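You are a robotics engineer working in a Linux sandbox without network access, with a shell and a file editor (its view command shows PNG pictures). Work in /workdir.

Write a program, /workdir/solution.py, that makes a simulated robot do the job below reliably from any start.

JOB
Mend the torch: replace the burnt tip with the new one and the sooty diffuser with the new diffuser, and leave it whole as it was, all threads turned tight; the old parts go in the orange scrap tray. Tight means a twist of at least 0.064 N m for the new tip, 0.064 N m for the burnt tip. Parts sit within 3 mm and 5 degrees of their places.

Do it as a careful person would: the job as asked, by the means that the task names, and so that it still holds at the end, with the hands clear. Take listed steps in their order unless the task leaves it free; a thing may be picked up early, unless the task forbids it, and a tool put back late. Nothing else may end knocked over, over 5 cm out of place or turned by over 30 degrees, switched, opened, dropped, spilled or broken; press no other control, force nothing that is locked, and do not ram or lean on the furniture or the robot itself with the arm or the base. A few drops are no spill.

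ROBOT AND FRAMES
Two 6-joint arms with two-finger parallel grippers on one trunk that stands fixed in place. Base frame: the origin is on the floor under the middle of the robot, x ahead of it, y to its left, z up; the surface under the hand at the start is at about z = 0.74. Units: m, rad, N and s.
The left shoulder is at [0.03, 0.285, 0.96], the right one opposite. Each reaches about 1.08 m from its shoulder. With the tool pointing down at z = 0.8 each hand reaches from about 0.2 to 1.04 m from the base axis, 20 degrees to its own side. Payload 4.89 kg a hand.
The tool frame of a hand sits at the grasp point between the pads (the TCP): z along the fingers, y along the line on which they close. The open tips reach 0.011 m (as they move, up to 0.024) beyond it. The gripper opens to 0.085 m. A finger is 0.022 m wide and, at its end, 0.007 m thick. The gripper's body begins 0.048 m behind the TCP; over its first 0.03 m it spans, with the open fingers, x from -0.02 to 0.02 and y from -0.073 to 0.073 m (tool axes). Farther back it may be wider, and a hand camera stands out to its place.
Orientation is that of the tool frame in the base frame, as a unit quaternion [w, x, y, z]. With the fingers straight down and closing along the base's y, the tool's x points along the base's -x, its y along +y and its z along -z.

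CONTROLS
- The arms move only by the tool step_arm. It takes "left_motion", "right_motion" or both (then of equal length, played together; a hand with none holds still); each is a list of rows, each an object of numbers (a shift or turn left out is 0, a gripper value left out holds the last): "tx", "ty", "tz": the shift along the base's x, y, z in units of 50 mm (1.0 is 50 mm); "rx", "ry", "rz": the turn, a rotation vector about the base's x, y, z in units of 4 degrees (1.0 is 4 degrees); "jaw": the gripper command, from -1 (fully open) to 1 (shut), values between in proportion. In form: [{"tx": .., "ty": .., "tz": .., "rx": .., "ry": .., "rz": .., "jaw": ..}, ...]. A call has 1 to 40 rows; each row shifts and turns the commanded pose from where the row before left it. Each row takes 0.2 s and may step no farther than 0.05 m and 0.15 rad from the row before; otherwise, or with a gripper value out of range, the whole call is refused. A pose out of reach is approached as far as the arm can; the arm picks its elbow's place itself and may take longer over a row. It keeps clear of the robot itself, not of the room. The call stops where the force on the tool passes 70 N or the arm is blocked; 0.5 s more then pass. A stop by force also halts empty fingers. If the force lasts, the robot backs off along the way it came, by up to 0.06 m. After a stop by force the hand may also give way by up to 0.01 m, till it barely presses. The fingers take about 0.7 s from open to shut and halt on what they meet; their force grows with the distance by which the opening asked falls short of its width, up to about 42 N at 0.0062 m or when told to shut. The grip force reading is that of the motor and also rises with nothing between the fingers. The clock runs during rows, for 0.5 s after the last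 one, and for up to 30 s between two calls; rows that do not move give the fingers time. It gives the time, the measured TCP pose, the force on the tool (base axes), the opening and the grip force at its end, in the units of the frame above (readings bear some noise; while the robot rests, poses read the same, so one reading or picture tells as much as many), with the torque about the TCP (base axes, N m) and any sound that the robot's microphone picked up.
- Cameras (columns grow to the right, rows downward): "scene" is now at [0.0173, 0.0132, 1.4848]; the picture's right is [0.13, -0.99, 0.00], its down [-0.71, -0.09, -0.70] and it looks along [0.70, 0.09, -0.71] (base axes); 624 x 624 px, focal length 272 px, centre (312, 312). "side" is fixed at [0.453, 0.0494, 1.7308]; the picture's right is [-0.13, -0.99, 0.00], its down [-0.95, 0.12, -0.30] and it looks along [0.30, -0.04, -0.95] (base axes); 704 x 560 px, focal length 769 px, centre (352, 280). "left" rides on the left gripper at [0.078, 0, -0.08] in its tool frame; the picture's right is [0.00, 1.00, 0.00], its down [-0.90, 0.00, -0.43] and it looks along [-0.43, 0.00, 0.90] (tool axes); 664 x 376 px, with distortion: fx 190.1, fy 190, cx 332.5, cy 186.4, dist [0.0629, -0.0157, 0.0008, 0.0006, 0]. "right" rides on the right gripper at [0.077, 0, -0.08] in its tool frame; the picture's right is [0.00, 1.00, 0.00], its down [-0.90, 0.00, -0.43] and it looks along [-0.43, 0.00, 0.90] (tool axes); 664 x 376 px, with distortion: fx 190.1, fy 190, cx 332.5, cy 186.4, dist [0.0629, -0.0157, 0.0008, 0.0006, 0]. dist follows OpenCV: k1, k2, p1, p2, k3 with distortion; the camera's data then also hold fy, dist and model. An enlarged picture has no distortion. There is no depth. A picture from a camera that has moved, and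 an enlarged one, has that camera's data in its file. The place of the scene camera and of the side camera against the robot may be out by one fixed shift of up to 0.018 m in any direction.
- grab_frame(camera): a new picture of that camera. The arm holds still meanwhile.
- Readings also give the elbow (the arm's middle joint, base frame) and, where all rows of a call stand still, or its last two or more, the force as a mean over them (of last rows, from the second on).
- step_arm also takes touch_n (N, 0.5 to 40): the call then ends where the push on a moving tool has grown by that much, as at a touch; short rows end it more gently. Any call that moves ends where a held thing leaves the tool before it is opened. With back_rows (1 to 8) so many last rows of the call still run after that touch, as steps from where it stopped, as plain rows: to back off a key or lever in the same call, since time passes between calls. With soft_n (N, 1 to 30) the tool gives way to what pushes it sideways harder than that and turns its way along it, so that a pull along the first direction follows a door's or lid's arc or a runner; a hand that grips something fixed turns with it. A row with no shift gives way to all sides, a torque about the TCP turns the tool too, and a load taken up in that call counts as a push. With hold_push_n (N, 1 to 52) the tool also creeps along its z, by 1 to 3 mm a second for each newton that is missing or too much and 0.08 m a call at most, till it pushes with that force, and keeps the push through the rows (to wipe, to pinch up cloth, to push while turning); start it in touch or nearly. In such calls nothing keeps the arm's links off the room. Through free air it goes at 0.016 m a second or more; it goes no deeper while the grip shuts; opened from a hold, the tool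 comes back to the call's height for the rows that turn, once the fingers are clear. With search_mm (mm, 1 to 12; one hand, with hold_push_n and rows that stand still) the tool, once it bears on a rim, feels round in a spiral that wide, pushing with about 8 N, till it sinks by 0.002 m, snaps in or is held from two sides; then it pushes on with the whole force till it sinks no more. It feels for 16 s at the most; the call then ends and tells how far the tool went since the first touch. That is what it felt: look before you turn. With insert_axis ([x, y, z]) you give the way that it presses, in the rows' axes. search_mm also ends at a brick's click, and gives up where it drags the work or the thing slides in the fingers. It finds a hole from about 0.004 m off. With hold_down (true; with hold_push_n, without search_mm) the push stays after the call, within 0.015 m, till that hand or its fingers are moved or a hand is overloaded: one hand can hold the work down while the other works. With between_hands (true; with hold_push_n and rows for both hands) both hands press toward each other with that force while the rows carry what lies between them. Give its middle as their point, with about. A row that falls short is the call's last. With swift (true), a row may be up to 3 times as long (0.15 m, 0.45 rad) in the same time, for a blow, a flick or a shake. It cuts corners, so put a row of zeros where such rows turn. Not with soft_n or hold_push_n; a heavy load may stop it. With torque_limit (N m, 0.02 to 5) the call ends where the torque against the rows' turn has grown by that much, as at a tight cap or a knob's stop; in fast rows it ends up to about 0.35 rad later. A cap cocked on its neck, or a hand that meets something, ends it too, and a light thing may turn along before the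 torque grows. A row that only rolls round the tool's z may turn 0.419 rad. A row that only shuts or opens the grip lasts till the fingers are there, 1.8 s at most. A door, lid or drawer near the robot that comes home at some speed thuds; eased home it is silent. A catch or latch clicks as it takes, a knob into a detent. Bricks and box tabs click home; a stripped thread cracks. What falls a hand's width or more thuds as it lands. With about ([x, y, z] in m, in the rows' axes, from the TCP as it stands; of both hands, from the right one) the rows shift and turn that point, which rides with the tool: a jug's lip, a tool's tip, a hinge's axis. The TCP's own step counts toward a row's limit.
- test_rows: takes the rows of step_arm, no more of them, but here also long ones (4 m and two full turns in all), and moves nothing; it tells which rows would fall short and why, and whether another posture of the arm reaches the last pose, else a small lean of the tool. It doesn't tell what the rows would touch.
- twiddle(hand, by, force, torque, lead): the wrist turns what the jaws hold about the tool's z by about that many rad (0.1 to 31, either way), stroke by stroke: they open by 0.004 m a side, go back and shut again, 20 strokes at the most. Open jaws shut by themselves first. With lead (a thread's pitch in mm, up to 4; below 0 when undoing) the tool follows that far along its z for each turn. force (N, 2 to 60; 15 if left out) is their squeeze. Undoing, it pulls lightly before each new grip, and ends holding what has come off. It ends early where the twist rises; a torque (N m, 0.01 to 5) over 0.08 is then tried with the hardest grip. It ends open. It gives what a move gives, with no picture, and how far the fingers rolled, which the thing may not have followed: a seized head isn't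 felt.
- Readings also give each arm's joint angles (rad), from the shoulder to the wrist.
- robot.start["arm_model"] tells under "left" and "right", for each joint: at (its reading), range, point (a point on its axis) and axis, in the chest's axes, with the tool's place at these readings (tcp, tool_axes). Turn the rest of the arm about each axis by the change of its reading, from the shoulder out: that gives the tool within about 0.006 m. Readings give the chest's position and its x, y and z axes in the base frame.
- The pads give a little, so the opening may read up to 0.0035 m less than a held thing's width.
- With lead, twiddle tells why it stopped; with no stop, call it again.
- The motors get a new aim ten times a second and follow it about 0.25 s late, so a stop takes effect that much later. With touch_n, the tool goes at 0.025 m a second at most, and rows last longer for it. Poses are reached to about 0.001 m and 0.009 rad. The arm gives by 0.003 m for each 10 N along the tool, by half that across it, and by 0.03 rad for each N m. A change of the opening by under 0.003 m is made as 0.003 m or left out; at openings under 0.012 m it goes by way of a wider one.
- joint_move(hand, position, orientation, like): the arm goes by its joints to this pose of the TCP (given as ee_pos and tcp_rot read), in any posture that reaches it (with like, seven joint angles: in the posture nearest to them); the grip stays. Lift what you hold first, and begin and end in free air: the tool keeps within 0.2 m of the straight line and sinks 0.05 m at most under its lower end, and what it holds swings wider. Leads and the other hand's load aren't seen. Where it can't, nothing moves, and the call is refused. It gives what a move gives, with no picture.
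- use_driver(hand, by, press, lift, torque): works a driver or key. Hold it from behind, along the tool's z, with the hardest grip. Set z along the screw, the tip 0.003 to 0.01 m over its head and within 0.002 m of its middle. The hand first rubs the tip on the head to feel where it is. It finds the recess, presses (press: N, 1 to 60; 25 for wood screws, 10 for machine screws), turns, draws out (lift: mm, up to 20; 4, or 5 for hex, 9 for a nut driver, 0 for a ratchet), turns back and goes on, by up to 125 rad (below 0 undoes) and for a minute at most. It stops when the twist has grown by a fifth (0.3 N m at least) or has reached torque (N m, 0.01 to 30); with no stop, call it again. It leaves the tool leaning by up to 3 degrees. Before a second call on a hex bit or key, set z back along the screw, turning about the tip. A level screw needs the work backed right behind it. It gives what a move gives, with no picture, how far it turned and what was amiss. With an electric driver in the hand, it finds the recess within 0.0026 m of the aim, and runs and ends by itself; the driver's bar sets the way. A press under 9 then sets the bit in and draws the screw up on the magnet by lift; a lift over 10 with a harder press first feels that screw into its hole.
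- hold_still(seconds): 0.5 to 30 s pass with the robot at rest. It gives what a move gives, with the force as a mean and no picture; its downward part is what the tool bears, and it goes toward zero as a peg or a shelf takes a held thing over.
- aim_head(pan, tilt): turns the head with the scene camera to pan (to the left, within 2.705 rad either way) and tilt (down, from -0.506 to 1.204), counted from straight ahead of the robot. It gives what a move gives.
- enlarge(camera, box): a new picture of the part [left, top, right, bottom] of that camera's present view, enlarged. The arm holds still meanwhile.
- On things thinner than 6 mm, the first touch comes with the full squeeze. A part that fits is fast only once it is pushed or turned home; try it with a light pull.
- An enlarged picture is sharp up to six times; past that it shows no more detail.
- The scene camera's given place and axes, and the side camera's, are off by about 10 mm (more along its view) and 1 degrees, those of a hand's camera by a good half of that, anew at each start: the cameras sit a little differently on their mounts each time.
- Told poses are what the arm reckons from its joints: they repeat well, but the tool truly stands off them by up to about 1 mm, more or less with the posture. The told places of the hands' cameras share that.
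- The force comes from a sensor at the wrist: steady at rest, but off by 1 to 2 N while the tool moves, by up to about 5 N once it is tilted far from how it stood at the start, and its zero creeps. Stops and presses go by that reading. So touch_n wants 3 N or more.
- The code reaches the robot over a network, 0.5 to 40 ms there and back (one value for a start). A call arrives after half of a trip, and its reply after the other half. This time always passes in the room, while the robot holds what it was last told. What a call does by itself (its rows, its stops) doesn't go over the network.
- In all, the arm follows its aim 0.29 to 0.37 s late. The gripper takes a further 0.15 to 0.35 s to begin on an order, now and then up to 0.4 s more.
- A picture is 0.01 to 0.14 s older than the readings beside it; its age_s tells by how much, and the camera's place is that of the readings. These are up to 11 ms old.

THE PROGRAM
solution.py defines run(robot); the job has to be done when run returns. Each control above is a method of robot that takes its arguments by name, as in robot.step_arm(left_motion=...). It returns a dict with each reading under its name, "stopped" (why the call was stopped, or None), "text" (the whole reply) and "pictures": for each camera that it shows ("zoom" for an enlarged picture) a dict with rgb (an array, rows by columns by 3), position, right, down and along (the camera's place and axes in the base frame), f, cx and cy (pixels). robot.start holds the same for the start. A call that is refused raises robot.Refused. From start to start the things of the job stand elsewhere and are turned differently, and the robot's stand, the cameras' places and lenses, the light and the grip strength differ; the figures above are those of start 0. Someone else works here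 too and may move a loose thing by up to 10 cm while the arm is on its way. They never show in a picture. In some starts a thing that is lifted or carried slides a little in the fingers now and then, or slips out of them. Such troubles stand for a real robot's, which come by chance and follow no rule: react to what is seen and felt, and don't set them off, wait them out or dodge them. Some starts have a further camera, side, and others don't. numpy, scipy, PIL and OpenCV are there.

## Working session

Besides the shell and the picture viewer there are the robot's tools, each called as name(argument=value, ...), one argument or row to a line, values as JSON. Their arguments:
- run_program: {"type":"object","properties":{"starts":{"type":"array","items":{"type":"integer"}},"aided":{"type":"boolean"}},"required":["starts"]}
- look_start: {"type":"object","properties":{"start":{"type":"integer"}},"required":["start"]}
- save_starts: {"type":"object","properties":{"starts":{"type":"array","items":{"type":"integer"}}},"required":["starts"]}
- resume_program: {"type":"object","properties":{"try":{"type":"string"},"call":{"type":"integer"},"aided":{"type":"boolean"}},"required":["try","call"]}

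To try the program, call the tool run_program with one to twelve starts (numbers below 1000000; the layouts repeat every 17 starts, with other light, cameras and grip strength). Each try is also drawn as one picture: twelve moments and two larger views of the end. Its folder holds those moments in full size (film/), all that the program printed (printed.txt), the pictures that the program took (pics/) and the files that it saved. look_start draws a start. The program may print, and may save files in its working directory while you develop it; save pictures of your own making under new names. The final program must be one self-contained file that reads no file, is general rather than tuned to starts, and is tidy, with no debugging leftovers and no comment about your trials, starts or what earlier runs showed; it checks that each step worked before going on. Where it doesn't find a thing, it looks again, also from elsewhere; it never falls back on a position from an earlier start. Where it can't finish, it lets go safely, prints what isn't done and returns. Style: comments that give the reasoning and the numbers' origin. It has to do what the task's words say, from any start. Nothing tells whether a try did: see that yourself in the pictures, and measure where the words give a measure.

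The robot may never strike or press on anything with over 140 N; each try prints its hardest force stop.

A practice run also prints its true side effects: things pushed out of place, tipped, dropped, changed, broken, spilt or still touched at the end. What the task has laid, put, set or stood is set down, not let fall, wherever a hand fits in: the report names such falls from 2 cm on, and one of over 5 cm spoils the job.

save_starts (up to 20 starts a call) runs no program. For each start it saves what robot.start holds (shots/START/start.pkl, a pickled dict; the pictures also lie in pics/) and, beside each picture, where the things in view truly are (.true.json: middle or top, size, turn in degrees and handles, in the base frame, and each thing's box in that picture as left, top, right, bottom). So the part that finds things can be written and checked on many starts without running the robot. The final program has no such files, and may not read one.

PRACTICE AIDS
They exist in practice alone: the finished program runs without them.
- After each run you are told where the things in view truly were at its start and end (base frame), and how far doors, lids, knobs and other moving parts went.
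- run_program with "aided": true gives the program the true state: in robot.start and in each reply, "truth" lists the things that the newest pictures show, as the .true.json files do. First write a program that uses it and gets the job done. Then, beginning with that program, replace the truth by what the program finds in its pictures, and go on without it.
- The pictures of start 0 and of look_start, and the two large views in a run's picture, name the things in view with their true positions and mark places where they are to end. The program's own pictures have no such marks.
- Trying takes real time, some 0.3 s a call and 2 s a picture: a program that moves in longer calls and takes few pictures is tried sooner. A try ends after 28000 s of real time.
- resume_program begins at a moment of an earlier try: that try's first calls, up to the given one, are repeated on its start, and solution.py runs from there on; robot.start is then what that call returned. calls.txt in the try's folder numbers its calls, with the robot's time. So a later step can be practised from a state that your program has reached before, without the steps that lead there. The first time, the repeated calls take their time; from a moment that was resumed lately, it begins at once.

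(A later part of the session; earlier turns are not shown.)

```bash
cd /workdir/dev; cat src/3_arm.py src/4_bench.py
```

```text
# ---------------------------------------------------------------------------- arms

OPEN = 85 * MM
FINGERTIP = 24.4 * MM       # beyond the TCP, once the fingers are half shut or more
FINGER_HALF = 11 * MM       # half a finger's width
TOUCH = 4.0                 # N; the force reads up to 2 N off while the tool moves


def fingertip(width):
    """The fingers swing on links of 57 mm, so they draw back as they open."""
    return FINGERTIP - 57 * MM + np.sqrt((57 * MM) ** 2 - (width / 2 - 5.5 * MM) ** 2)


def finger_pieces(width):
    """The fingers, their links and the palm as convex sets of points in the tool's frame."""
    inner, end = width / 2 / MM, fingertip(width) / MM
    pad = box((-11, inner + 1, end - 38), (11, inner + 7, end)).corners()
    back = box((-7.5, inner + 7, end - 45), (7.5, inner + 13, end - 6)).corners()
    links = np.vstack([box((-19, inner + 1, end - 50), (19, inner + 26, end - 40)).corners(),
                       box((-19, 7, -80), (19, 72, -55)).corners()])
    palm = box((-20, 0, -80), (20, 25, -48)).corners()
    return [piece * (1, side, 1) for piece in (pad, back, links, palm) for side in (-1, 1)]


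def hand_balls(width):
    """The hand as balls (x, y, z, radius) in the tool's frame: true to size at the
    fingertips, a few mm generous farther back."""
    inner, end = width / 2 / MM, fingertip(width) / MM
    finger = [(x, inner + y, end, 0) for x in (-11, -5.5, 0, 5.5, 11) for y in (0, 7)]
    for x, back in itertools.product((-7.5, 0, 7.5), (4, 10, 16, 23, 30)):
        finger += [(x, inner + 3.5, end - back, 3.5), (x, inner + 10, end - back - 4, 4)]
    for x, share in itertools.product((-9, 9), (0, 0.25, 0.5, 0.75, 1)):
        z = end - 48 + share * (-10 - end)
        finger += [(x, inner + 14 + share * (y - inner - 14), z, 13) for y in (15, 38, 62)]
    finger += [(x, y, z, 17) for x in (-7, 7) for y in (8, 25, 42, 58) for z in (-59, -74)]
    body = [(0, 0, z, radius) for z, radius in ((-112, 45), (-130, 46), (-155, 46), (-180, 46),
                                                (-215, 55), (-260, 60))]
    body += [(84, 0, -92, 27), (55, 0, -100, 14), (-45, 0, -130, 24)]   # camera, its stalk, plug
    return np.vstack([finger, np.array(finger) * (1, -1, 1, 1), body]) * MM


class Arm:
    """One arm with its gripper and camera."""

    def __init__(self, robot, side):
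        self.robot, self.side = robot, side
        self.camera = Camera()
        self.lens = robot.start["pictures"][side]
        self.held = None            # the part in the fingers ...
        self.in_hand = None         # ... and its pose in the tool's frame
        self.heard = ""
        self.read(robot.start)
        self.aim = self.pose        # rows count from the commanded pose, so it is tracked
        self.eye = self.pose.inverse() @ Pose(
            self.lens["position"], np.column_stack([self.lens[k] for k in ("right", "down", "along")]))

        model = robot.start["arm_model"][side]
        base, shoulder, _, elbow, forearm_end, wrist, hand = np.array(model["point"])
        hinge = np.array(model["axis"][1]) * np.sign(np.cross(UP, hand - base) @ model["axis"][1])
        self.base = base + robot.start["chest position"]
        self.sideways = (hand - base) @ hinge       # of the hand, out of the arm's plane
        self.upper_arm = length(np.cross(elbow - shoulder, hinge))
        self.forearm = length(np.cross(forearm_end - elbow, hinge))
        self.wrist_link = abs((hand - wrist) @ model["axis"][5])
        self.hand_link = abs((wrist - model["tcp"]) @ model["axis"][6])
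        self.roll_range = model["range"][6][1]

    def read(self, reply):
        """Take in a reply's readings, and notice if the held part is gone."""
        w, x, y, z = reply[self.side + "_tcp_rot"]
        self.pose = Pose(reply[self.side + "_ee_pos"], Rotation.from_quat([x, y, z, w]).as_matrix())
        self.width = reply[self.side + "_grip_width"]
        self.force = np.array(reply.get(self.side + "_mean force", reply[self.side + "_force"]))
        self.twist = reply[self.side + "_ft_torque"][2]
        self.heard += str(reply.get("heard", ""))
        trace(self, reply)  # DEV
        if self.held and self.width < 2 * self.held.radius - 6 * MM:    # the pads give by 3.5 mm
            part, self.held, self.aim = self.held, None, self.pose
            raise Slipped(part, (self.pose @ self.in_hand).p)

    # What the arm can do.

    def ahead(self, point):
        """The yaw at which the wrist is in the middle of its roll over that point."""
        out = (point - self.base)[:2]
        return bearing(out) - np.arcsin(np.clip(self.sideways / length(out), -1, 1))

    def angles(self, pose):
        """A pose's yaw, counted within the wrist's roll, and its tilt."""
        ahead = self.ahead(pose.p)
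        return (ahead + wrap(bearing(pose.R[:, 1]) - np.pi / 2 - ahead),
                np.arctan2(-pose.R[2, 0], -pose.R[2, 2]))

    def links(self, pose, spare=0):
        """Balls along the wrist and the forearm at that pose, or None if it is out of reach.
        With `spare`, the elbow and the roll have to stay a little short of their ends."""
        hand = pose.p - self.hand_link * pose.axis
        hinge = level(self.ahead(hand) + np.pi / 2)
        outward = unit(np.cross(pose.axis, hinge))
        wrist = hand - self.wrist_link * outward
        forearm_end = wrist - self.sideways * hinge
        span = length(forearm_end - self.base)
        roll = np.arccos(np.clip(-outward @ pose.R[:, 0], -1, 1))
        if (not 0.3 < span < self.upper_arm + self.forearm - (3 + 2 * spare) * MM
                or roll > self.roll_range - 0.2 * spare):
            return None
        inward = unit(self.base - forearm_end)
        rise = np.arccos((span ** 2 + self.forearm ** 2 - self.upper_arm ** 2) / (2 * span * self.forearm))
        to_elbow = np.cos(rise) * inward + np.sin(rise) * np.cross(hinge, inward)
        centres = [wrist, (wrist + forearm_end) / 2] + [forearm_end + s * to_elbow for s in (0, 0.08, 0.16)]
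        return np.column_stack([centres, np.full(len(centres), 65 * MM)])

    def reaches(self, pose):
        return self.links(pose, spare=1) is not None

    def balls(self, poses, width):
        """The room that the arm and its load take up at these poses; None if it can't get there."""
        links = [self.links(pose) for pose in poses]
        if any(link is None for link in links):
            return None
        hand = hand_balls(width)
        if self.held:
            hand = np.vstack([hand, np.pad(self.in_hand @ self.held.skin, ((0, 0), (0, 1)))])
        return np.vstack(links + [np.column_stack([pose @ hand[:, :3], hand[:, 3]]) for pose in poses])

    def within_reach(self, pose):
        """The pose, drawn toward the shoulder as far as it takes."""
        inward = -level(bearing(pose.p - self.base))
        return next((near for near in (pose.shifted(s * inward) for s in np.arange(0, 0.5, 5 * MM))
                     if self.reaches(near)), pose)

    def upright(self, point, roll=0.0):
        """The pose with the fingers straight down at that point."""
        return Pose(point, tool_axes(self.ahead(point) + roll))

    def line(self, start, goal, shares):
        """Poses on the straight way; the wrist rolls the way round that its stops allow."""
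        first, last = np.array(self.angles(start)), np.array(self.angles(goal))
        return [Pose(start.p + s * (goal.p - start.p), tool_axes(*(first + s * (last - first))))
                for s in shares]

    # Moving.

    def rows(self, poses):
        rows = []
        for before, after in zip([self.aim] + poses, poses):
            steps = np.append((after.p - before.p) / (50 * MM), turn_between(before.R, after.R) / (4 * DEG))
            rows.append(dict(zip(("tx", "ty", "tz", "rx", "ry", "rz"), map(float, steps))))
        return rows

    def follow(self, poses, **options):
        """Pass through the poses, one a row.  Tells whether something stopped the arm."""
        for first in range(0, len(poses), 40):
            batch = poses[first:first + 40]
            reply = self.robot.step_arm(**{self.side + "_motion": self.rows(batch)}, **options)
            self.aim = batch[-1]
            self.read(reply)
            if length(turn_between(self.aim.R, self.pose.R)) > 1.5 * DEG:
                self.aim = self.pose
                return True
            if reply["stopped"]:
                self.aim = Pose(self.pose.p, self.aim.R)
                return True
        return False

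    def move(self, *corners, step=45 * MM):
        """Go through free air, easing in and out of each leg, and come to rest: the arm
        follows 0.35 s late, and a picture is up to 0.14 s older than its readings."""
        poses, start = [], self.aim
        for goal in corners:
            swing = length(np.subtract(self.angles(goal), self.angles(start)))
            count = int(np.pi / 2 * max(length(goal.p - start.p) / step, swing / 0.13)) + 1
            poses += self.line(start, goal, (1 - np.cos(np.arange(1, count + 1) * np.pi / count)) / 2)
            start = goal
        if self.follow(poses + poses[-1:] * 2) or length(self.pose.p - self.aim.p) > 5 * MM:
            self.aim = self.pose
            self.rest()
            raise Setback("the %s arm was held up on its way" % self.side)

    def rest(self, rows=2):
        self.follow([self.aim] * rows)

    def settle(self, goal):
        """Take out what the joints' friction leaves of the last millimetre."""
        for _ in range(3):
            miss = goal.p - self.pose.p
            if length(miss[:2]) < 0.3 * MM and abs(miss[2]) < 0.6 * MM:
                break
            self.follow([self.aim.shifted(0.8 * miss)] * 3)

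    def feel(self, shift, step=2 * MM, force=TOUCH):
        """Go straight by `step` a row till the force is met.  Tells whether it was."""
        start, count = self.aim, int(length(shift) / step) + 1
        met = self.follow([start.shifted(shift * (i + 1) / count) for i in range(count)], touch_n=force)
        if met:     # the commanded pose stays on its line, as far along as the tool got
            self.aim = Pose(start.p + unit(shift) * ((self.pose.p - start.p) @ unit(shift)), self.aim.R)
        return met

    def feel_round(self):
        """Let the robot spiral the held part off a rim and into its hole, pushing lightly."""
        self.read(self.robot.step_arm(**{self.side + "_motion": [{}] * 10}, hold_push_n=8, search_mm=3))
        self.aim = Pose(self.pose.p, self.aim.R)

    def set_fingers(self, width):
        if width == 0 or abs(width - self.width) > 3 * MM:      # smaller changes aren't made
            jaw = float(np.clip(1 - 2 * width / OPEN, -1, 1))
            self.read(self.robot.step_arm(**{self.side + "_motion": [{"jaw": jaw}]}))

    def take(self, part, pose, across):
        """Shut the fingers on the part at that pose, where it is `across` wide."""
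        self.set_fingers(0)
        if not -4 * MM < self.width - across < 2 * MM:
            self.set_fingers(max(across, self.width) + 12 * MM)
            raise Setback("the fingers did not close on the " + part.name)
        in_hand = self.pose.inverse() @ pose
        self.held, self.in_hand = part, Pose(in_hand.p * (1, 0, 1), in_hand.R)     # the pads centre it

    def let_go(self):
        """Open a little; gives the pose in which the part is left."""
        self.held, pose = None, self.pose @ self.in_hand
        self.set_fingers(self.width + 10 * MM)
        return pose

    def twiddle(self, angle, pitch, **options):
        """Turn a thread.  Gives how far the fingers rolled and whether that ended early."""
        reply = self.robot.twiddle(hand=self.side, by=angle, lead=float(np.sign(angle) * pitch / MM), **options)
        self.read(reply)
        self.aim = self.pose
        return abs(reply.get("fingers rolled", 0.0)), bool(reply["stopped"])

    # Looking.

    def enlarge(self, middle, zoom):
        height, width = self.lens["rgb"].shape[:2]
        half = np.array([width, height]) / (2 * zoom)
        middle = np.clip(middle, half, (width, height) - half)
        corners = [int(round(c)) for c in (*(middle - half), *(middle + half))]
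        reply = self.robot.enlarge(camera=self.side, box=corners)
        trace(None, reply)  # DEV
        view = View(reply["pictures"]["zoom"], self.camera)
        if self.camera.calibrated:
            view.ignore([self.pose @ piece for piece in finger_pieces(self.width)], 1)
        return view

    def look(self, point, zoom):
        """A picture with that point in its middle."""
        q = (self.pose @ self.eye).inverse() @ point
        return self.enlarge((self.lens["cx"], self.lens["cy"]) + self.lens["f"] * q[:2] / q[2], zoom)


class Slipped(Setback):
    """The held part has left the fingers near that point."""

    def __init__(self, part, point):
        super().__init__("the %s slipped out of the fingers" % part.name)
        self.part, self.point = part, point


# --------------------------------------------------------------------------- bench

ROLLS = [0.0] + [side * roll * DEG for roll in range(15, 151, 15) for side in (1, -1)]
OVERHEAD = NOZZLE.length + 12 * MM      # a hand this high clears any loose thing, seen or not


def lowest(balls):
    return (balls[:, 2] - balls[:, 3]).min()


class Bench:
    """Where the things were last seen, and what room that leaves an arm."""

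    def __init__(self):
        self.table_z = TABLE_ROUGHLY
        self.places = {}            # shape: pose; a part that is held or lost has none

    def room(self, balls, but=()):
        """The least distance from the balls to any thing."""
        return min((solid.placed(pose).distance(balls[:, :3]) - balls[:, 3]).min()
                   for shape, pose in self.places.items() if shape not in but for solid in shape.solids)

    def in_tray(self, point):
        inside = TRAY_INSIDE.placed(self.places[TRAY])
        return inside.distance(at_height(point, inside.pose.p[2])[None])[0] < 0

    def on_torch(self, pose):
        offset = pose.p - self.places[TORCH].p
        return length(offset[:2]) < 25 * MM and offset[2] > NOZZLE.seat

    def floors(self, point):
        """The heights on which a part may rest at that point."""
        if self.in_tray(point):
            return [self.table_z + TRAY_FLOOR]
        plate = PLATE.solids[0].placed(self.places[PLATE])
        if plate.distance(at_height(point, plate.pose.p[2])[None])[0] < 10 * MM:
            return [self.table_z, self.table_z + PLATE_TOP]
        return [self.table_z]

    def sweep(self, arm, start, goal):
        """The balls along a straight move, in steps of 12 mm and 0.08 rad."""
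        swing = length(np.subtract(arm.angles(goal), arm.angles(start)))
        count = int(max(length(goal.p - start.p) / (12 * MM), swing / 0.08)) + 2
        return arm.balls(arm.line(start, goal, np.linspace(0, 1, count)[1:]), arm.width)

    def route(self, arm, goal):
        """The corners of a clear way, or None: up as far as need be, across, and down."""
        ends = arm.aim, goal
        for height in np.arange(min(end.p[2] for end in ends), self.table_z + 0.42, 15 * MM):
            first, last = (end if end.p[2] >= height else arm.within_reach(Pose(at_height(end.p, height), end.R))
                           for end in ends)
            across = self.sweep(arm, first, last)
            if across is None or lowest(across) < self.table_z + OVERHEAD or self.room(across) < 10 * MM:
                continue
            down = self.sweep(arm, last, goal)
            if down is not None and self.room(down) > 4 * MM:
                return [corner for corner in (first, last) if corner not in ends] + [goal]
        return None

    def approach(self, arm, pose, width, rise, but=()):
        """A route to `rise` above the pose, if the hand can go straight down to it from
        there with the fingers that wide apart; else None.  The fingertips may come within
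        2.5 mm of a thing, the bulkier parts keep a fifth of their size more."""
        column = [pose.shifted(z * UP) for z in np.linspace(0, rise, 4)]
        if not all(map(arm.reaches, column)):
            return None
        balls = arm.balls(column, width) * (1, 1, 1, 1.2)
        if lowest(balls) < self.table_z - 2 * MM or self.room(balls, but) < 2.5 * MM:
            return None
        return self.route(arm, column[-1])

    def is_hidden(self, point, eye, but):
        beam = [[*(point + s * unit(eye - point)), 8 * MM] for s in np.arange(0.015, length(eye - point), 0.008)]
        return self.room(np.array(beam), [PLATE, but]) < 0

    def viewpoints(self, arm, part, point):
        """Two poses, 60 degrees of roll or more apart, that give a free view of the point.
        A slant view is best: from above, a tip looks much the same either way up."""
        rated = []
        for height, short, roll in itertools.product((0.105, 0.15, 0.2), (0.075, 0), ROLLS):
            pose = arm.upright(at_height(point, self.table_z + height), roll)
            pose = arm.within_reach(pose @ Pose((short, 0, 0)))
            if arm.reaches(pose) and self.room(arm.balls([pose], OPEN)) > 14 * MM:
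                hidden = self.is_hidden(point, (pose @ arm.eye).p, part)
                rated.append((hidden + height - short + 0.01 * abs(roll), roll, pose))
        pairs = [(a, b) for a, b in itertools.combinations(rated, 2) if abs(a[1] - b[1]) > 59 * DEG]
        best = min(pairs, key=lambda pair: pair[0][0] + pair[1][0], default=())
        return [pose for _, _, pose in reversed(best)]

    def sightings(self, view, part):
        """Points at which a patch of the part's colour and size lies on the bench."""
        ground = np.maximum(view.table(), view.silhouette(
            [self.places[shape] @ piece for shape in (PLATE, TRAY) for piece in shape.pieces]))
        top_area, side_area = np.pi * part.radius ** 2, 2 * part.radius * part.length
        rated = []
        for blob in itertools.islice(blobs(view.likeness(part), 12), 40):
            point = view.on_plane(pixels_of(blob).mean(axis=0), self.table_z + part.length / 3)
            area = blob.sum() / view.scale(point) ** 2
            if 0.4 * top_area < area < 2 * (top_area + side_area) and ground[around(blob, 5)].mean() > 0.3:
                rated.append((abs(np.log(area / side_area)), point))
        return [point for _, point in sorted(rated, key=lambda sighting: sighting[0])]

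    def hide_others(self, view, part):
        """Blank out the known things that might be taken for the part."""
        alike = {"copper": (NOZZLE, NEW_TIP, TRAY), "black": (BLOCK, TORCH, NOZZLE),
                 "white": (TORCH, SOOTY_DIFFUSER), "sooty": (TORCH, NOZZLE, NEW_DIFFUSER)}
        for shape in alike[part.colour] + (LEAFLET,):
            if shape in self.places and shape is not part:
                pose = self.places[shape]
                view.ignore([pose @ piece for piece in shape.pieces], min(2 + 2 * MM * view.scale(pose.p), 10))


def attitudes(part, point, floor):
    """The poses in which the part can rest there: standing, upside down, or lying."""
    poses = [Pose(at_height(point, floor + part.length / 2))]
    if not part.reversible:
        poses.append(Pose(poses[0].p, turn([np.pi, 0, 0])))
    return poses + [Pose(at_height(point, floor + part.radius), axes_along(level(yaw * DEG)))
                    for yaw in range(0, 180 if part.reversible else 360, 15)]


def grasps(arm, part, pose):
    """Poses of the tool that have the part between the pads, with its width between them.

    Best is a grip from above along the axis.  Next come grips from which a quarter turn
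    stands the part up or lays it down; the camera would hit the table beyond 35 degrees
    of tilt its way, so that turn is split into 30 and 60.  Last come those that merely
    get the part out of a tight or distant spot.
    """
    if abs(pose.axis[2]) > 0.7:
        depth = 10 * MM                                     # of the fingertips below `point`
        point = pose.p + (part.bare + depth - part.length / 2) * UP
        tilts = (0, 15, -15, 30, -30, -45) if pose.axis[2] > 0 else (30, -60, 0)
        options = [(arm.ahead(point) + roll, tilt, 2 * part.radius) for tilt in tilts for roll in ROLLS]
    else:
        depth = min(part.radius - MM, 10 * MM)
        point, heading = pose @ (part.foot + part.waist * UP), bearing(pose.axis)
        options = [(heading + np.pi, 30, 2 * part.radius), (heading, -60, 2 * part.radius)]
        options += [(heading + quarters * np.pi / 2, tilt, across)
                    for both, across in (((2, 0), 2 * part.radius), ((1, 3), part.length))
                    for tilt in (0, 15, -15, 30, -30, -60) for quarters in both]
    for yaw, tilt, across in options:
        # A tilted pad holds with its lowest corner: `point` lies `inset` from the pad's side.
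        sin, cos = abs(np.sin(tilt * DEG)), np.cos(tilt * DEG)
        inset = depth / max(2 * sin, depth / FINGER_HALF)
        on_pad = np.sign(tilt) * (FINGER_HALF - inset), 0, fingertip(across) - (depth - inset * sin) / cos
        axes = tool_axes(yaw, tilt * DEG)
        yield Pose((pose.p if across == part.length else point) - axes @ on_pad, axes), across


def standing_tilt(arm):
    """The tilt of the tool at which the held part is upright."""
    return np.arctan2(-arm.in_hand.axis[0], -arm.in_hand.axis[2])


def resting_poses(arm, spots):
    """Poses of the tool that rest the held part on one of the spots: standing if the grip
    allows, else lying, else at whatever tilt gets the hand there."""
    tilts = [wrap(standing_tilt(arm) + quarter * np.pi / 2) for quarter in (0, 1, -1)]
    tilts = [tilt for tilt in tilts if -68 * DEG < tilt < 38 * DEG and abs(arm.in_hand.axis[1]) < 0.7]
    for tilt, spot, roll in itertools.product(tilts + [0, 15 * DEG, 30 * DEG], spots, ROLLS):
        axes = tool_axes(arm.ahead(spot) + roll, tilt)
        part = Pose((0, 0, 0), axes) @ arm.in_hand
        yield Pose(spot - at_height(part.p, (part @ arm.held.skin)[:, 2].min()), axes)
```

```bash
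cd /workdir/dev; cat src/5_job.py src/9_dev.py
```

```text
# ----------------------------------------------------------------------------- job

PITCH = 1.25 * MM           # the tip's thread is M8
TIGHT = 0.064               # N m, from the task
TWIST = 0.10                # N m aimed at: the reading is good to 0.01, so this is well over


class Job:
    """The steps of the repair.  Each may be begun again after a setback."""

    def __init__(self, robot):
        self.robot = robot
        self.bench = Bench()
        self.places = self.bench.places
        self.lost_at = {}           # part: where it left the fingers
        self.arms = [Arm(robot, side) for side in ("left", "right")]
        self.arm = self.arms[1]

    # Getting about.

    def travel(self, goal):
        corners = self.bench.route(self.arm, goal)
        if not corners:
            raise Setback("there is no clear way for the arm")
        self.arm.move(*corners)

    def hover(self, point, height, roll=0.0):
        """Bring the hand that high over the table, as near the point as it reaches."""
        self.travel(self.arm.within_reach(self.arm.upright(at_height(point, self.bench.table_z + height), roll)))
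        if not self.arm.held:
            self.arm.set_fingers(OPEN)

    def overview(self, point, roll=0.0, zoom=1.0):
        self.hover(point, 0.22, roll)
        return self.arm.look(at_height(point, self.bench.table_z), zoom)

    def park(self, arm):
        """Beside the trunk, where the arm hides nothing from the head."""
        goal = Pose((0.3, np.sign(arm.base[1]) * 0.62, 1.1), tool_axes(0))
        arm.move(*(self.places and self.bench.route(arm, goal) or [goal]))

    # Finding the fixed things.

    def survey(self):
        bench = self.bench
        for arm in self.arms:
            self.park(arm)
        head, torch, leaflet = self.look_round()
        self.places.update({TORCH: torch, PLATE: torch, NOZZLE: seated(torch, NOZZLE), LEAFLET: leaflet})
        # The hand on the nozzle's side of the bracket does the work.
        self.arm = min(self.arms, key=lambda arm: length(arm.base - torch @ (-0.1, 0, 0)))
        short_of_torch = torch.p - 0.06 * level(self.arm.ahead(torch.p))
        self.hover(short_of_torch, 0.27)
        view = self.arm.look(torch.p, 1)
        torch = find_torch([head, view], bench.table_z)
        if not torch:
            raise Setback("the hand's camera does not show the torch")
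        self.places.update({TORCH: torch, PLATE: torch, NOZZLE: seated(torch, NOZZLE)})

        axis = at_height(self.gauge_nozzle(), bench.table_z)
        view = self.overview(short_of_torch)
        plate = max((Fit([view], PLATE, Pose(axis, turn(yaw * DEG * UP) @ torch.R), 0, (0, 0, 10 * DEG), reach=0)
                     for yaw in (-20, -10, 0, 10, 20)), key=Fit.merit)
        shown("plate", plate)  # DEV
        torch = plate.pose
        # The head's camera is off by much the same for everything near the torch.
        slip = torch @ BRACKET_MIDDLE - find_bracket(head, bench.table_z)
        self.places.update({TORCH: torch, PLATE: torch, LEAFLET: leaflet.shifted(slip)})
        self.places.update({part: seated(torch, part) for part in (NOZZLE, BURNT_TIP, SOOTY_DIFFUSER)})
        for shape in (TRAY, BLOCK):
            near, far = (find_oblong(v, shape, bench.table_z) for v in (view, head))
            if near or far:
                self.places[shape] = near or far.shifted(slip)
        if TRAY not in self.places:
            self.find_tray()
        log("SURVEY", {s.name: (p.p, round(bearing(p.R[:, 0]) / DEG)) for s, p in self.places.items()}, self.places[LEAFLET] @ (0.0965, 0, 0))  # DEV
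        # A careful hand makes sure of the spares before it takes anything apart.
        for part in (NEW_TIP, NEW_DIFFUSER):
            self.find(part)

    def look_round(self):
        """Turn the head till it sees the torch and the leaflet."""
        for pan, tilt in itertools.product((0, 0.5, -0.5), (0.8, 0.65)):
            self.robot.aim_head(pan=pan, tilt=tilt)
            height, width = self.robot.start["pictures"]["scene"]["rgb"].shape[:2]
            middle = [width // 6, height // 6, 5 * width // 6, 5 * height // 6]
            head = View(self.robot.enlarge(camera="scene", box=middle)["pictures"]["zoom"], Camera())
            torch, leaflet = find_torch([head], self.bench.table_z), find_leaflet(head, self.bench.table_z)
            if torch and leaflet:
                return head, torch, leaflet
        raise Setback("the torch is not in sight")

    def gauge_nozzle(self):
        """Find the torch's axis and height, and with them how the hand's camera sits.

        The camera may be 7 mm off its told place.  That error turns with the wrist and
        the nozzle does not, so pictures from all round tell the two apart.  The height
        comes from a touch on the nozzle's rim.
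        """
        arm, nozzle = self.arm, self.places[NOZZLE]
        top = NOZZLE.seat + NOZZLE.length
        self.hover(nozzle.p, top + 45 * MM)
        nozzle = Fit([arm.look(nozzle.p, 2)], NOZZLE, nozzle, (20 * MM, 20 * MM, 0), reach=35 * MM).pose
        self.places[NOZZLE] = nozzle
        views = []
        for roll in (-120 * DEG, 120 * DEG, 0):
            self.hover(nozzle.p, top + 33 * MM, roll)
            views.append(arm.look(nozzle.p + 8 * MM * UP, 3.5))
        for side in (-1, 1):        # pictures off the middle show how the camera is turned
            self.hover(nozzle.p + 70 * MM * level(arm.ahead(nozzle.p) + side * 120 * DEG), top + (55 + 20 * side) * MM)
            views.append(arm.look(nozzle.p + 8 * MM * UP, 3.5))
        fit = Fit(views, NOZZLE, nozzle, (20 * MM, 20 * MM, 5 * MM), reach=20 * MM, calibrate=True)
        shown("cal", fit)  # DEV
        if not fit.is_good():
            raise Setback("the nozzle does not look as it should")

        self.places[NOZZLE] = fit.pose
        self.travel(arm.upright(fit.pose @ -NOZZLE.foot + (FINGERTIP + 14 * MM) * UP))
        arm.set_fingers(14 * MM)                            # both fingertips over the rim
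        if not arm.feel(-24 * MM * UP, step=1.2 * MM):
            raise Setback("the fingers did not meet the nozzle")
        self.bench.table_z = arm.pose.p[2] - FINGERTIP - top
        arm.move(arm.aim.shifted(15 * MM * UP))
        guess = Pose(at_height(fit.pose.p, self.bench.table_z + top - NOZZLE.length / 2))
        fit = Fit(views, NOZZLE, guess, (20 * MM, 20 * MM, 0), reach=5 * MM, calibrate=True)
        shown("cal2", fit); log("table", self.bench.table_z, "mount", arm.camera.mount[:3] * 1e3, arm.camera.mount[3:] / DEG)  # DEV
        arm.camera.calibrated, self.places[NOZZLE] = True, fit.pose
        return fit.pose.p

    # Finding the loose things.

    def stations(self, first):
        """Points to look down on, and the roll for it: that one, then ever farther round
        the torch, facing it so as to see behind it."""
        torch = self.places[TORCH].p
        ahead = self.arm.ahead(torch)
        yield first, 0.0
        for distance, angles in ((0.15, (-90, 90, 180)), (0.38, (-80, -130, 180, 130, 80))):
            for angle in angles:
                yield torch + distance * level(ahead + angle * DEG), wrap(angle * DEG + np.pi)

    def views_round(self, first, zoom):
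        for point, roll in self.stations(first):
            goal = self.arm.within_reach(self.arm.upright(at_height(point, self.bench.table_z + 0.22), roll))
            if self.bench.route(self.arm, goal):
                yield self.overview(point, roll, zoom)

    def find_tray(self):
        """Look where the tray is now.  What stands in it has gone with it."""
        before = self.places.get(TRAY)
        for view in self.views_round((before or self.places[TORCH]).p, 1):
            tray = find_oblong(view, TRAY, self.bench.table_z)
            if tray:
                if before:
                    tray = tray if tray.R[:, 0] @ before.R[:, 0] > 0 else Pose(tray.p, turn(np.pi * UP) @ tray.R)
                    for part in (BURNT_TIP, SOOTY_DIFFUSER):
                        if part in self.places and self.bench.in_tray(self.places[part].p):
                            self.places[part] = tray @ before.inverse() @ self.places[part]
                log("TRAY", tray.p, round(bearing(tray.R[:, 0]) / DEG))  # DEV
                self.places[TRAY] = tray
                return tray
        raise Setback("the tray is not in sight")

    def find(self, part):
        """Look where the part is now: first where it was last, then all round."""
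        last = self.places.pop(part, None)
        hint = last or self.lost_at.get(part)
        log("FIND", part.name, hint and hint.p)  # DEV
        pose = None
        if hint and self.bench.on_torch(hint):
            pose = self.find_on_torch(part)
        elif last:
            pose = self.locate(part, last.p)
        if not pose:
            self.lost_at[part] = hint
            pose = self.search(part, (hint or self.places[TORCH]).p)
        self.places[part] = pose
        return pose

    def find_on_torch(self, part):
        """The part's pose if it is on the torch's axis, home or not; else None."""
        home = seated(self.places[TORCH], part)
        for roll in (0, 70 * DEG):
            self.hover(home.p, 0.21, roll)
            view = self.arm.look(home.p + 8 * MM * UP, zoom_for(part))
            fit = fit_sliding(view, part, home, range(0, 25, 6), 0)
            shown("ontorch", fit)  # DEV
            if fit.is_good():
                return fit.pose
        return None

    def search(self, part, first):
        refuted = []
        for view in self.views_round(first, 1):
            self.bench.hide_others(view, part)
            log("sightings", self.bench.sightings(view, part))  # DEV
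            for point in self.bench.sightings(view, part)[:4]:
                if sum(length(point - other) < 15 * MM for other in refuted) < 2:
                    pose = self.locate(part, point)
                    if pose:
                        return pose
                    refuted.append(point)
        raise Setback("the %s is nowhere in sight" % part.name)

    def locate(self, part, point):
        """The part's pose from two close pictures, or None if it is not at that point."""
        floors = self.bench.floors(point)
        guesses = attitudes(part, point, np.mean(floors))
        views, scores = [], np.zeros(len(guesses))
        for viewpoint in self.bench.viewpoints(self.arm, part, point):
            if not self.bench.route(self.arm, viewpoint):
                return None
            self.travel(viewpoint)
            self.arm.set_fingers(OPEN)
            view = self.arm.look(point, zoom_for(part))
            self.bench.hide_others(view, part)
            likeness, reach = view.likeness(part), int(25 * MM * view.scale(point))
            here = np.array([match(view, likeness, part, guess, reach)[0] for guess in guesses])
            log("locate", part.name, point, here.round(2))  # DEV
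            if here.max() < 0.3:
                return None
            views.append(view)
            scores += here
        if not views:
            return None
        fit = max((Fit(views, part, guesses[i], (15 * MM, 15 * MM, 15 * MM),
                       (8 * DEG, 3 * DEG, 0) if abs(guesses[i].axis[2]) < 0.7 else 0, reach=25 * MM)
                   for i in {0, *np.argsort(-scores)[:3]}), key=Fit.merit)
        shown("locate", fit)  # DEV
        if not fit.is_good():
            return None
        # The floor's height is known better than two pictures give it.
        gap = min(((fit.pose @ part.skin)[:, 2].min() - floor for floor in floors), key=abs)
        return fit.pose.shifted(-gap * UP) if gap < 4 * MM else fit.pose

    # Taking and putting.

    def pick_up(self, part):
        """Take the part from where it has just been found."""
        arm, pose = self.arm, self.places[part]
        if self.bench.on_torch(pose):
            return self.take_off(part)
        heights = (pose @ part.skin)[:, 2]
        rise = np.ptp(heights) + 12 * MM
        but = [part, PLATE] if heights.min() > self.bench.table_z + PLATE_TOP - 2 * MM else [part]
        for (grasp, across), spare in itertools.product(grasps(arm, part, pose), (20 * MM, 7 * MM)):
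            corners = self.bench.approach(arm, grasp, min(across + spare, OPEN), rise, but)
            if corners and not self.bench.is_hidden(pose.p, (corners[-1] @ arm.eye).p, part):
                break
        else:
            raise Setback("the hand cannot get at the " + part.name)
        log("GRASP", part.name, grasp.p, np.array(arm.angles(grasp)) / DEG, across, spare)  # DEV
        arm.set_fingers(across + spare)
        self.travel(corners[-1])
        arm.settle(corners[-1])
        # It may have been moved, or have rolled on, while the arm was on its way.
        view = arm.look(pose.p, zoom_for(part))
        self.bench.hide_others(view, part)
        fit = Fit([view], part, pose, MM, reach=0)
        shown("hover", fit)  # DEV
        if fit.score < 0.3 or length(fit.pose.p - pose.p) > 2.5 * MM:
            raise Setback("the %s has moved" % part.name)
        if arm.feel(-rise * UP, step=4 * MM):
            if arm.pose.p[2] > grasp.p[2] + 3 * MM:
                raise Setback("the fingers met something beside the " + part.name)
            arm.move(arm.aim.shifted(MM * UP))              # that was the table
        arm.take(part, pose, across)
        del self.places[part]
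        arm.move(arm.aim.shifted(rise * UP), step=15 * MM)

    def grip_on_torch(self, part):
        """Bring the open fingers down round a part on the torch."""
        arm, torch = self.arm, self.places[TORCH]
        pose = Pose(at_height(torch.p, self.places[part].p[2]))
        grasp = arm.upright(pose @ part.foot + (part.bare + FINGERTIP) * UP)
        rise = part.length - part.bare + 14 * MM
        self.travel(grasp.shifted(rise * UP))
        arm.set_fingers(2 * part.radius + 14 * MM)
        if arm.feel(-rise * UP, step=5 * MM, force=6):
            raise Setback("the fingers met something beside the " + part.name)
        arm.settle(grasp)
        return pose

    def take_off(self, part):
        arm = self.arm
        pose = self.grip_on_torch(part)
        if part in (BURNT_TIP, NEW_TIP):
            start = arm.pose
            # The thread has about four and a half turns, and one call does two and a half.
            if not any(arm.twiddle(-31, PITCH)[1] and arm.width < 2 * part.radius + 2 * MM for _ in range(4)):
                raise Setback("the %s does not come off its thread" % part.name)
            pose = pose.shifted(arm.pose.p - start.p)
        arm.take(part, pose, 2 * part.radius)
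        del self.places[part]
        # Push fits yield to 24 N at most; nothing else should hold at all.
        way = part.entry + 12 * MM - (pose @ part.foot - self.places[TORCH].p)[2]
        if arm.feel(way * UP, step=3 * MM, force=35 if part is NOZZLE else 12):
            self.places[part] = arm.let_go()
            raise Setback("the %s sticks" % part.name)

    def put_down(self, spots):
        """Lower the held part on to the first of the spots that has room, and leave it there."""
        arm, part = self.arm, self.arm.held
        rise = 36 * MM                                      # over the tray's rim
        for rest in resting_poses(arm, spots):
            corners = self.bench.approach(arm, rest, arm.width + 12 * MM, rise)
            if corners:
                break
        else:
            raise Setback("there is no room to put the %s down" % part.name)
        log("PUT", part.name, rest.p, np.array(arm.angles(rest)) / DEG)  # DEV
        arm.move(*corners)
        if (arm.feel(-20 * MM * UP, step=4 * MM) or not arm.feel(-(16 * MM + part.length / 2) * UP, step=1.2 * MM)):
            raise Setback("the %s did not touch down where it should" % part.name)
        arm.move(arm.aim.shifted(0.5 * MM * UP))            # a part under a push would spring away
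        self.places[part] = arm.let_go()
        arm.move(arm.within_reach(arm.aim.shifted((part.length + 5 * MM) * UP)), step=15 * MM)

    def set_aside(self):
        """Put the held part on a bare patch of the table, between the torch and the robot."""
        torch = self.places[TORCH].p
        middle = torch - 0.19 * level(self.arm.ahead(torch))
        view = self.overview(middle)
        grid = np.array([(x, y, 0) for x in np.linspace(-1, 1, 21) for y in np.linspace(-1, 1, 21)])
        grid = grid[np.argsort(length(grid))][:np.sum(length(grid) <= 1)]
        bare = cv2.blur(view.table() * view.usable, (3, 3))
        self.put_down([spot for spot in middle + 0.25 * grid
                       if view.sample(bare, view.project(spot + 60 * MM * grid)).min() > 0.4][:30])

    def check_grip(self):
        """Look how the held part sits: it may have slid, and the fingers have some play."""
        arm, part = self.arm, self.arm.held
        expected = arm.pose @ Pose(arm.in_hand.p, turn([0, np.pi + standing_tilt(arm), 0]))
        fit = fit_sliding(arm.look(expected.p, 0.9 * zoom_for(part)), part, expected, range(-8, 5, 4), 1.5 * MM)
        shown("inhand", fit); seen = arm.pose.inverse() @ fit.pose; log("INHAND", part.name, "exp", arm.in_hand.p * 1e3, arm.in_hand.axis, "seen", seen.p * 1e3, seen.axis, "foot diff", (seen @ part.foot - arm.in_hand @ part.foot) * 1e3)  # DEV
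        if fit.is_good():
            arm.in_hand = arm.pose.inverse() @ fit.pose
        return fit.is_good()

    def bring_over_torch(self, part):
        """Fetch the part, regripping it on the table till it sits along the tool's axis."""
        arm = self.arm
        over = self.places[TORCH] @ ((part.entry + 14 * MM) * UP)

        def is_straight():
            return arm.in_hand.axis[2] < -np.cos(2.5 * DEG) and abs(arm.in_hand.p[0]) < 1.5 * MM

        for _ in range(5):
            if not arm.held:
                self.pick_up(part)
            if is_straight():
                self.travel(arm.upright(over + (arm.in_hand @ part.foot)[2] * UP))
                if self.check_grip() and is_straight():
                    return
            self.set_aside()
            self.find(part)
        raise Setback("the %s does not sit straight in the fingers" % part.name)

    def raised(self):
        """How far the held part is above its seat."""
        return (self.arm.pose @ self.arm.in_hand).p[2] - seated(self.places[TORCH], self.arm.held).p[2]

    def insert(self, part, bears_at, off=0):
        """Lower the part on to the torch, till it bears that far above its seat."""
        arm = self.arm
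        self.bring_over_torch(part)
        mouth = self.places[TORCH] @ ((part.entry + 3 * MM) * UP) + off
        arm.move(arm.aim.shifted(mouth - arm.pose @ arm.in_hand @ part.foot))
        arm.settle(arm.pose.shifted(mouth - arm.pose @ arm.in_hand @ part.foot))
        log("AIM", (arm.pose @ arm.in_hand @ part.foot - mouth + off) * 1e3)  # DEV
        arm.feel(-(self.raised() + 3 * MM) * UP, step=1.2 * MM)
        log("INSERT", part.name, "raised", self.raised() * 1e3, (arm.pose @ arm.in_hand @ part.foot - mouth + off)[:2] * 1e3)  # DEV
        if self.raised() > bears_at + 1.5 * MM:
            arm.feel_round()
            log("SEARCHED", part.name, "raised", self.raised() * 1e3, (arm.pose @ arm.in_hand @ part.foot - mouth + off)[:2] * 1e3)  # DEV
        if self.raised() > bears_at + 1.5 * MM:
            raise Setback("the %s does not go on" % part.name)

    # The steps.

    def remove_nozzle(self):
        if not self.arm.held and self.bench.on_torch(self.find(NOZZLE)):
            self.take_off(NOZZLE)
        if self.arm.held:
            self.set_aside()

    def discard(self, part):
        if not self.arm.held and not self.bench.in_tray(self.find(part).p):
            self.pick_up(part)
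        if self.arm.held:
            tray = self.find_tray()
            side = 1 if part is BURNT_TIP else -1           # leave room for the fingers between the two
            self.put_down([tray @ (side * x * MM, 0, TRAY_FLOOR) for x in (20, -20, 0, 35, -35)])
        self.find_tray()
        if not self.bench.in_tray(self.find(part).p):
            raise Setback("the %s is not in the tray" % part.name)

    def is_home(self, part):
        pose = self.find(part)
        log("HOME?", part.name, (pose.p - seated(self.places[TORCH], part).p) * 1e3)  # DEV
        return length(pose.p - seated(self.places[TORCH], part).p) < 2 * MM

    def withdraw(self, part):
        if self.arm.held:
            self.places[part] = self.arm.let_go()
        self.arm.move(self.arm.aim.shifted((part.length - part.bare + 12 * MM) * UP), step=15 * MM)
        if not self.is_home(part):
            raise Setback("the %s is not home" % part.name)

    def fit_diffuser(self):
        if not self.arm.held and self.is_home(NEW_DIFFUSER):
            return
        self.insert(NEW_DIFFUSER, 0)
        self.withdraw(NEW_DIFFUSER)

    def fit_tip(self):
        arm = self.arm
        if not arm.held and self.is_home(NEW_TIP):
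            self.grip_on_torch(NEW_TIP)
        else:
            self.insert(NEW_TIP, 6.5 * MM)
            arm.held, self.places[NEW_TIP] = None, seated(self.places[TORCH], NEW_TIP)
        any(arm.twiddle(31, PITCH, torque=TWIST)[1] for _ in range(3))
        arm.set_fingers(0)
        zero = np.mean([arm.rest() or arm.twist for _ in range(3)])
        twists = []
        for _ in range(15):
            arm.follow([Pose(arm.aim.p, turn(-DEG * UP) @ arm.aim.R)] * 2)
            twists.append(arm.twist - zero)
            if np.mean(twists[-2:]) > TWIST:
                break
        log("PROOF", zero, np.round(twists, 3))  # DEV
        arm.set_fingers(arm.width + 10 * MM)
        self.withdraw(NEW_TIP)

    def fit_nozzle(self):
        if not self.arm.held and self.is_home(NOZZLE):
            return
        self.insert(NOZZLE, 13 * MM)
        self.arm.feel(-25 * MM * UP, step=1.5 * MM, force=26)
        log("PRESSED", self.raised() * 1e3, self.arm.heard)  # DEV
        self.withdraw(NOZZLE)

    def recover(self):
        arm = self.arm
        if not arm.held:
            arm.set_fingers(arm.width + 10 * MM)
        high = arm.within_reach(Pose(at_height(arm.aim.p, max(arm.aim.p[2], self.bench.table_z + 0.22)), arm.aim.R))
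        arm.move(high, step=15 * MM)

    def attempt(self, step, *arguments):
        for remaining in reversed(range(6)):
            try:
                log("STEP", step.__name__, *[a.name for a in arguments])  # DEV
                return step(*arguments)
            except Setback as setback:
                log("SETBACK", setback)  # DEV
                if isinstance(setback, Slipped):
                    self.lost_at[setback.part] = Pose(setback.point)
                if not remaining:
                    raise
                self.recover()


def run(robot):
    job = Job(robot)
    try:
        job.attempt(job.survey)
        job.attempt(job.remove_nozzle)
        job.attempt(job.discard, BURNT_TIP)
        job.attempt(job.discard, SOOTY_DIFFUSER)
        job.attempt(job.fit_diffuser)
        job.attempt(job.fit_tip)
        job.attempt(job.fit_nozzle)
        print("done")
    except Setback as setback:
        print("not done:", setback)
    job.park(job.arm)
_run = run  # DEV
class _Count:  # DEV
    def __init__(s, r): s._r = r; s.start = r.start; s.Refused = r.Refused  # DEV
    def __getattr__(s, n):  # DEV
        def f(**k):  # DEV
            _LOG["calls"] += 1  # DEV
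            return getattr(s._r, n)(**k)  # DEV
        return f  # DEV
def run(robot):  # DEV
    t0 = _time.process_time()  # DEV
    _run(_Count(robot))  # DEV
    print("sim %.0f s, cpu %.0f s, calls %d" % (_LOG["t"], _time.process_time() - t0, _LOG["calls"]))  # DEV
    print("".join(l for l in open("log.txt") if "SETBACK" in l)[-900:])  # DEV
```

```bash
cd /workdir; cat dev/ed.py; cat dev/lg; cat dev/x1.py
```

```text
def sub(f,a,b,n=1):
    p='/workdir/dev/src/'+f; s=open(p).read()
    assert s.count(a)>=1 and (n==0 or s.count(a)==n),(f,s.count(a),a)
    open(p,'w').write(s.replace(a,b))
def between(f,a,b,new):
    p='/workdir/dev/src/'+f; s=open(p).read()
    assert s.count(a)==1,(f,s.count(a),a)
    i=s.index(a); j=s.index(b,i+1) if b else len(s)
    open(p,'w').write(s[:i]+new+s[j:])
S,V,A,B,J='1_shapes.py','2_vision.py','3_arm.py','4_bench.py','5_job.py'
#!/bin/bash
# lg run from to : log lines for calls
awk -F'[#\\]]' -v a=$2 -v b=$3 '$2>=a && $2<=b' /workdir/runs/$1/log.txt | grep -v '] locate' | sed -E 's/([0-9]\.[0-9]{4})[0-9]+/\1/g; s/ +/ /g; s/\[ /[/g; s/; the commanded pose is now the measured one//' | cut -c1-${4:-210}
_ins = Job.insert
def insert(self, part, bears_at):
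    for off in ((1,0,0),(0,-1.5,0),(-2.5,0,0)):
        log("OFFSET",part.name,off)
        try: _ins(self, part, bears_at, np.array(off)*MM)
        except Slipped: raise
        except Setback as e: log("fail", e)
        self.arm.move(self.arm.aim.shifted((part.entry-part.seat+.014-self.raised())*UP),step=.005)
    _ins(self, part, bears_at)
Job.insert = insert
```

```bash
cd /workdir; ls runs | tail -20; grep -n "STEP\|SETBACK" runs/010_start0/log.txt; grep -h "PROOF\|PRESSED\|HOME" runs/010_*/log.txt runs/009_*/log.txt | cut -c1-250
```

```text
003_start0
004_start0
005_start0
006_start0
007_start0
008_start0
008_start11
008_start16
008_start2
008_start8
008_start9
009_start0
009_start16
009_start8
010_start0
010_start13
010_start16
010_start5
3:[   0.0 #0] STEP survey
41:[  78.1 #38] STEP remove_nozzle
59:[ 111.6 #53] STEP discard burnt tip
93:[ 281.8 #81] STEP discard sooty diffuser
122:[ 322.4 #104] STEP fit_diffuser
202:[ 419.0 #155] STEP fit_tip
208:[ 427.5 #159] SETBACK the right arm was held up on its way
211:[ 432.0 #161] STEP fit_tip
309:[ 632.1 #230] STEP fit_nozzle
329:[ 658.4 #244] SETBACK the nozzle slipped out of the fingers
332:[ 661.5 #246] STEP fit_nozzle
[ 331.5 #108] HOME? new diffuser [ -17.5953 -212.4872 -101.    ]
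[ 419.0 #155] HOME? new diffuser [ 0.0312 -0.2786  0.9121]
[ 441.4 #167] HOME? new tip [ -50.4133  -59.91   -116.    ]
[ 625.2 #225] PROOF 0.01 [0.08 0.08 0.08 0.12 0.06 0.12 0.07 0.1  0.09 0.08 0.08 0.08 0.11 0.14]
[ 632.1 #230] HOME? new tip [ 0.0021 -0.0781 -0.1826]
[ 639.6 #234] HOME? nozzle [-177.9958  -67.3774  -85.    ]
[ 671.6 #253] HOME? nozzle [-140.0804  -96.9603 -107.2854]
[ 836.9 #314] PRESSED -0.0562953284498624 popthudsnap
[ 843.4 #319] HOME? nozzle [ 0.0866 -0.2043  0.0246]
[ 355.8 #119] HOME? new diffuser [-121.5295   19.4862 -101.    ]
[ 436.9 #161] HOME? new diffuser [-1.0643  0.2816  2.0671]
[ 440.7 #165] HOME? new diffuser [-1.1076  0.3326  2.0093]
[ 523.7 #208] HOME? new diffuser [-0.0818  0.0093  0.1681]
[ 531.4 #212] HOME? new tip [-185.3883 -141.6172 -116.    ]
[ 730.8 #271] PROOF 0.0033333333333333335 [0.077 0.087 0.067 0.087 0.087 0.077 0.057 0.067 0.077 0.087 0.087 0.057 0.037 0.057 0.097]
[ 737.4 #276] HOME? new tip [-0.0591  0.0897  0.1049]
[ 744.9 #280] HOME? nozzle [-176.6204  -67.981   -85.    ]
[ 937.4 #349] PRESSED -0.3833812143168025 popsnap
[ 943.8 #354] HOME? nozzle [ 0.3467 -0.3015 -0.2199]
[ 369.0 #115] HOME? new diffuser [-155.9792   -7.5225 -101.    ]
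[ 453.5 #159] HOME? new diffuser [-0.0506 -0.0966  0.2152]
[ 464.3 #163] HOME? new tip [  38.2301   15.0449 -106.    ]
[ 707.8 #235] PROOF -0.023333333333333334 [0.113]
[ 714.1 #240] HOME? new tip [-0.0608  0.0808 -0.115 ]
[ 721.9 #244] HOME? nozzle [-178.5296  -91.8386  -85.    ]
[ 843.4 #289] PRESSED -0.4163683387473638 popsnap
[ 850.2 #294] HOME? nozzle [-0.0141  0.0932  0.5892]
[ 342.2 #112] HOME? new diffuser [-126.2301 -169.9067 -101.    ]
[ 424.6 #154] HOME? new diffuser [-0.1217  0.0832 -0.4783]
[ 432.3 #158] HOME? new tip [ -12.4213 -117.084  -116.    ]
[ 625.9 #210] PROOF 0.006666666666666667 [0.083 0.103 0.103]
[ 632.0 #215] HOME? new tip [-0.0178  0.025  -0.5035]
[ 639.5 #219] HOME? nozzle [-177.8243  -64.8038  -85.    ]
[ 750.6 #259] PRESSED -0.5615042410231919 popsnap
[ 758.1 #264] HOME? nozzle [-0.0149  0.0362  0.0891]
[ 335.0 #109] HOME? new diffuser [ -17.6479 -212.2684 -101.    ]
[ 416.9 #163] HOME? new diffuser [-0.1908  0.1766  0.9448]
[ 423.2 #167] HOME? new tip [ -50.5065  -59.6717 -116.    ]
[ 568.8 #200] PROOF 0.03 [0.1  0.09 0.1  0.05 0.06 0.09 0.09 0.04 0.1  0.05 0.08 0.11 0.11]
[ 574.9 #205] HOME? new tip [-0.0546  0.0297 -1.0907]
[ 582.4 #209] HOME? nozzle [-177.7245  -66.7309  -85.    ]
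[ 612.4 #228] HOME? nozzle [-174.4232  -75.0265  -85.    ]
[ 652.8 #247] PRESSED -0.0010193321484663898 popsnap
[ 660.6 #252] HOME? nozzle [-0.0658  0.2576  0.0391]
[ 383.6 #120] HOME? new diffuser [-156.0551   -7.3556 -101.    ]
[ 415.4 #140] HOME? new diffuser [-0.0204 -0.1692 -0.1174]
[ 439.2 #145] HOME? new tip [  38.0821   15.3332 -106.    ]
[ 485.2 #160] HOME? new tip [  38.1235   15.3668 -106.    ]
[ 530.8 #175] HOME? new tip [  38.5013   15.5396 -106.    ]
[ 576.4 #190] HOME? new tip [  38.3502   15.4824 -106.    ]
[ 621.9 #205] HOME? new tip [  38.1772   15.252  -106.    ]
[ 667.7 #220] HOME? new tip [  38.449    15.3595 -106.    ]
[ 407.5 #137] HOME? new diffuser [ -60.7319 -180.3922 -101.    ]
[ 439.7 #158] HOME? new diffuser [-0.3028  0.4367  0.4099]
[ 448.3 #162] HOME? new tip [   6.9626 -246.8532 -128.4266]
[ 635.6 #210] PROOF 0.02 [0.09 0.1  0.05 0.1  0.11]
[ 642.4 #215] HOME? new tip [-0.0162  0.0566  0.119 ]
[ 650.1 #219] HOME? nozzle [-178.9943  -64.7252  -85.    ]
[ 690.9 #238] PRESSED -0.0004777077703410626 popsnap
[ 697.6 #243] HOME? nozzle [-0.0001  0.1483  0.5785]
```

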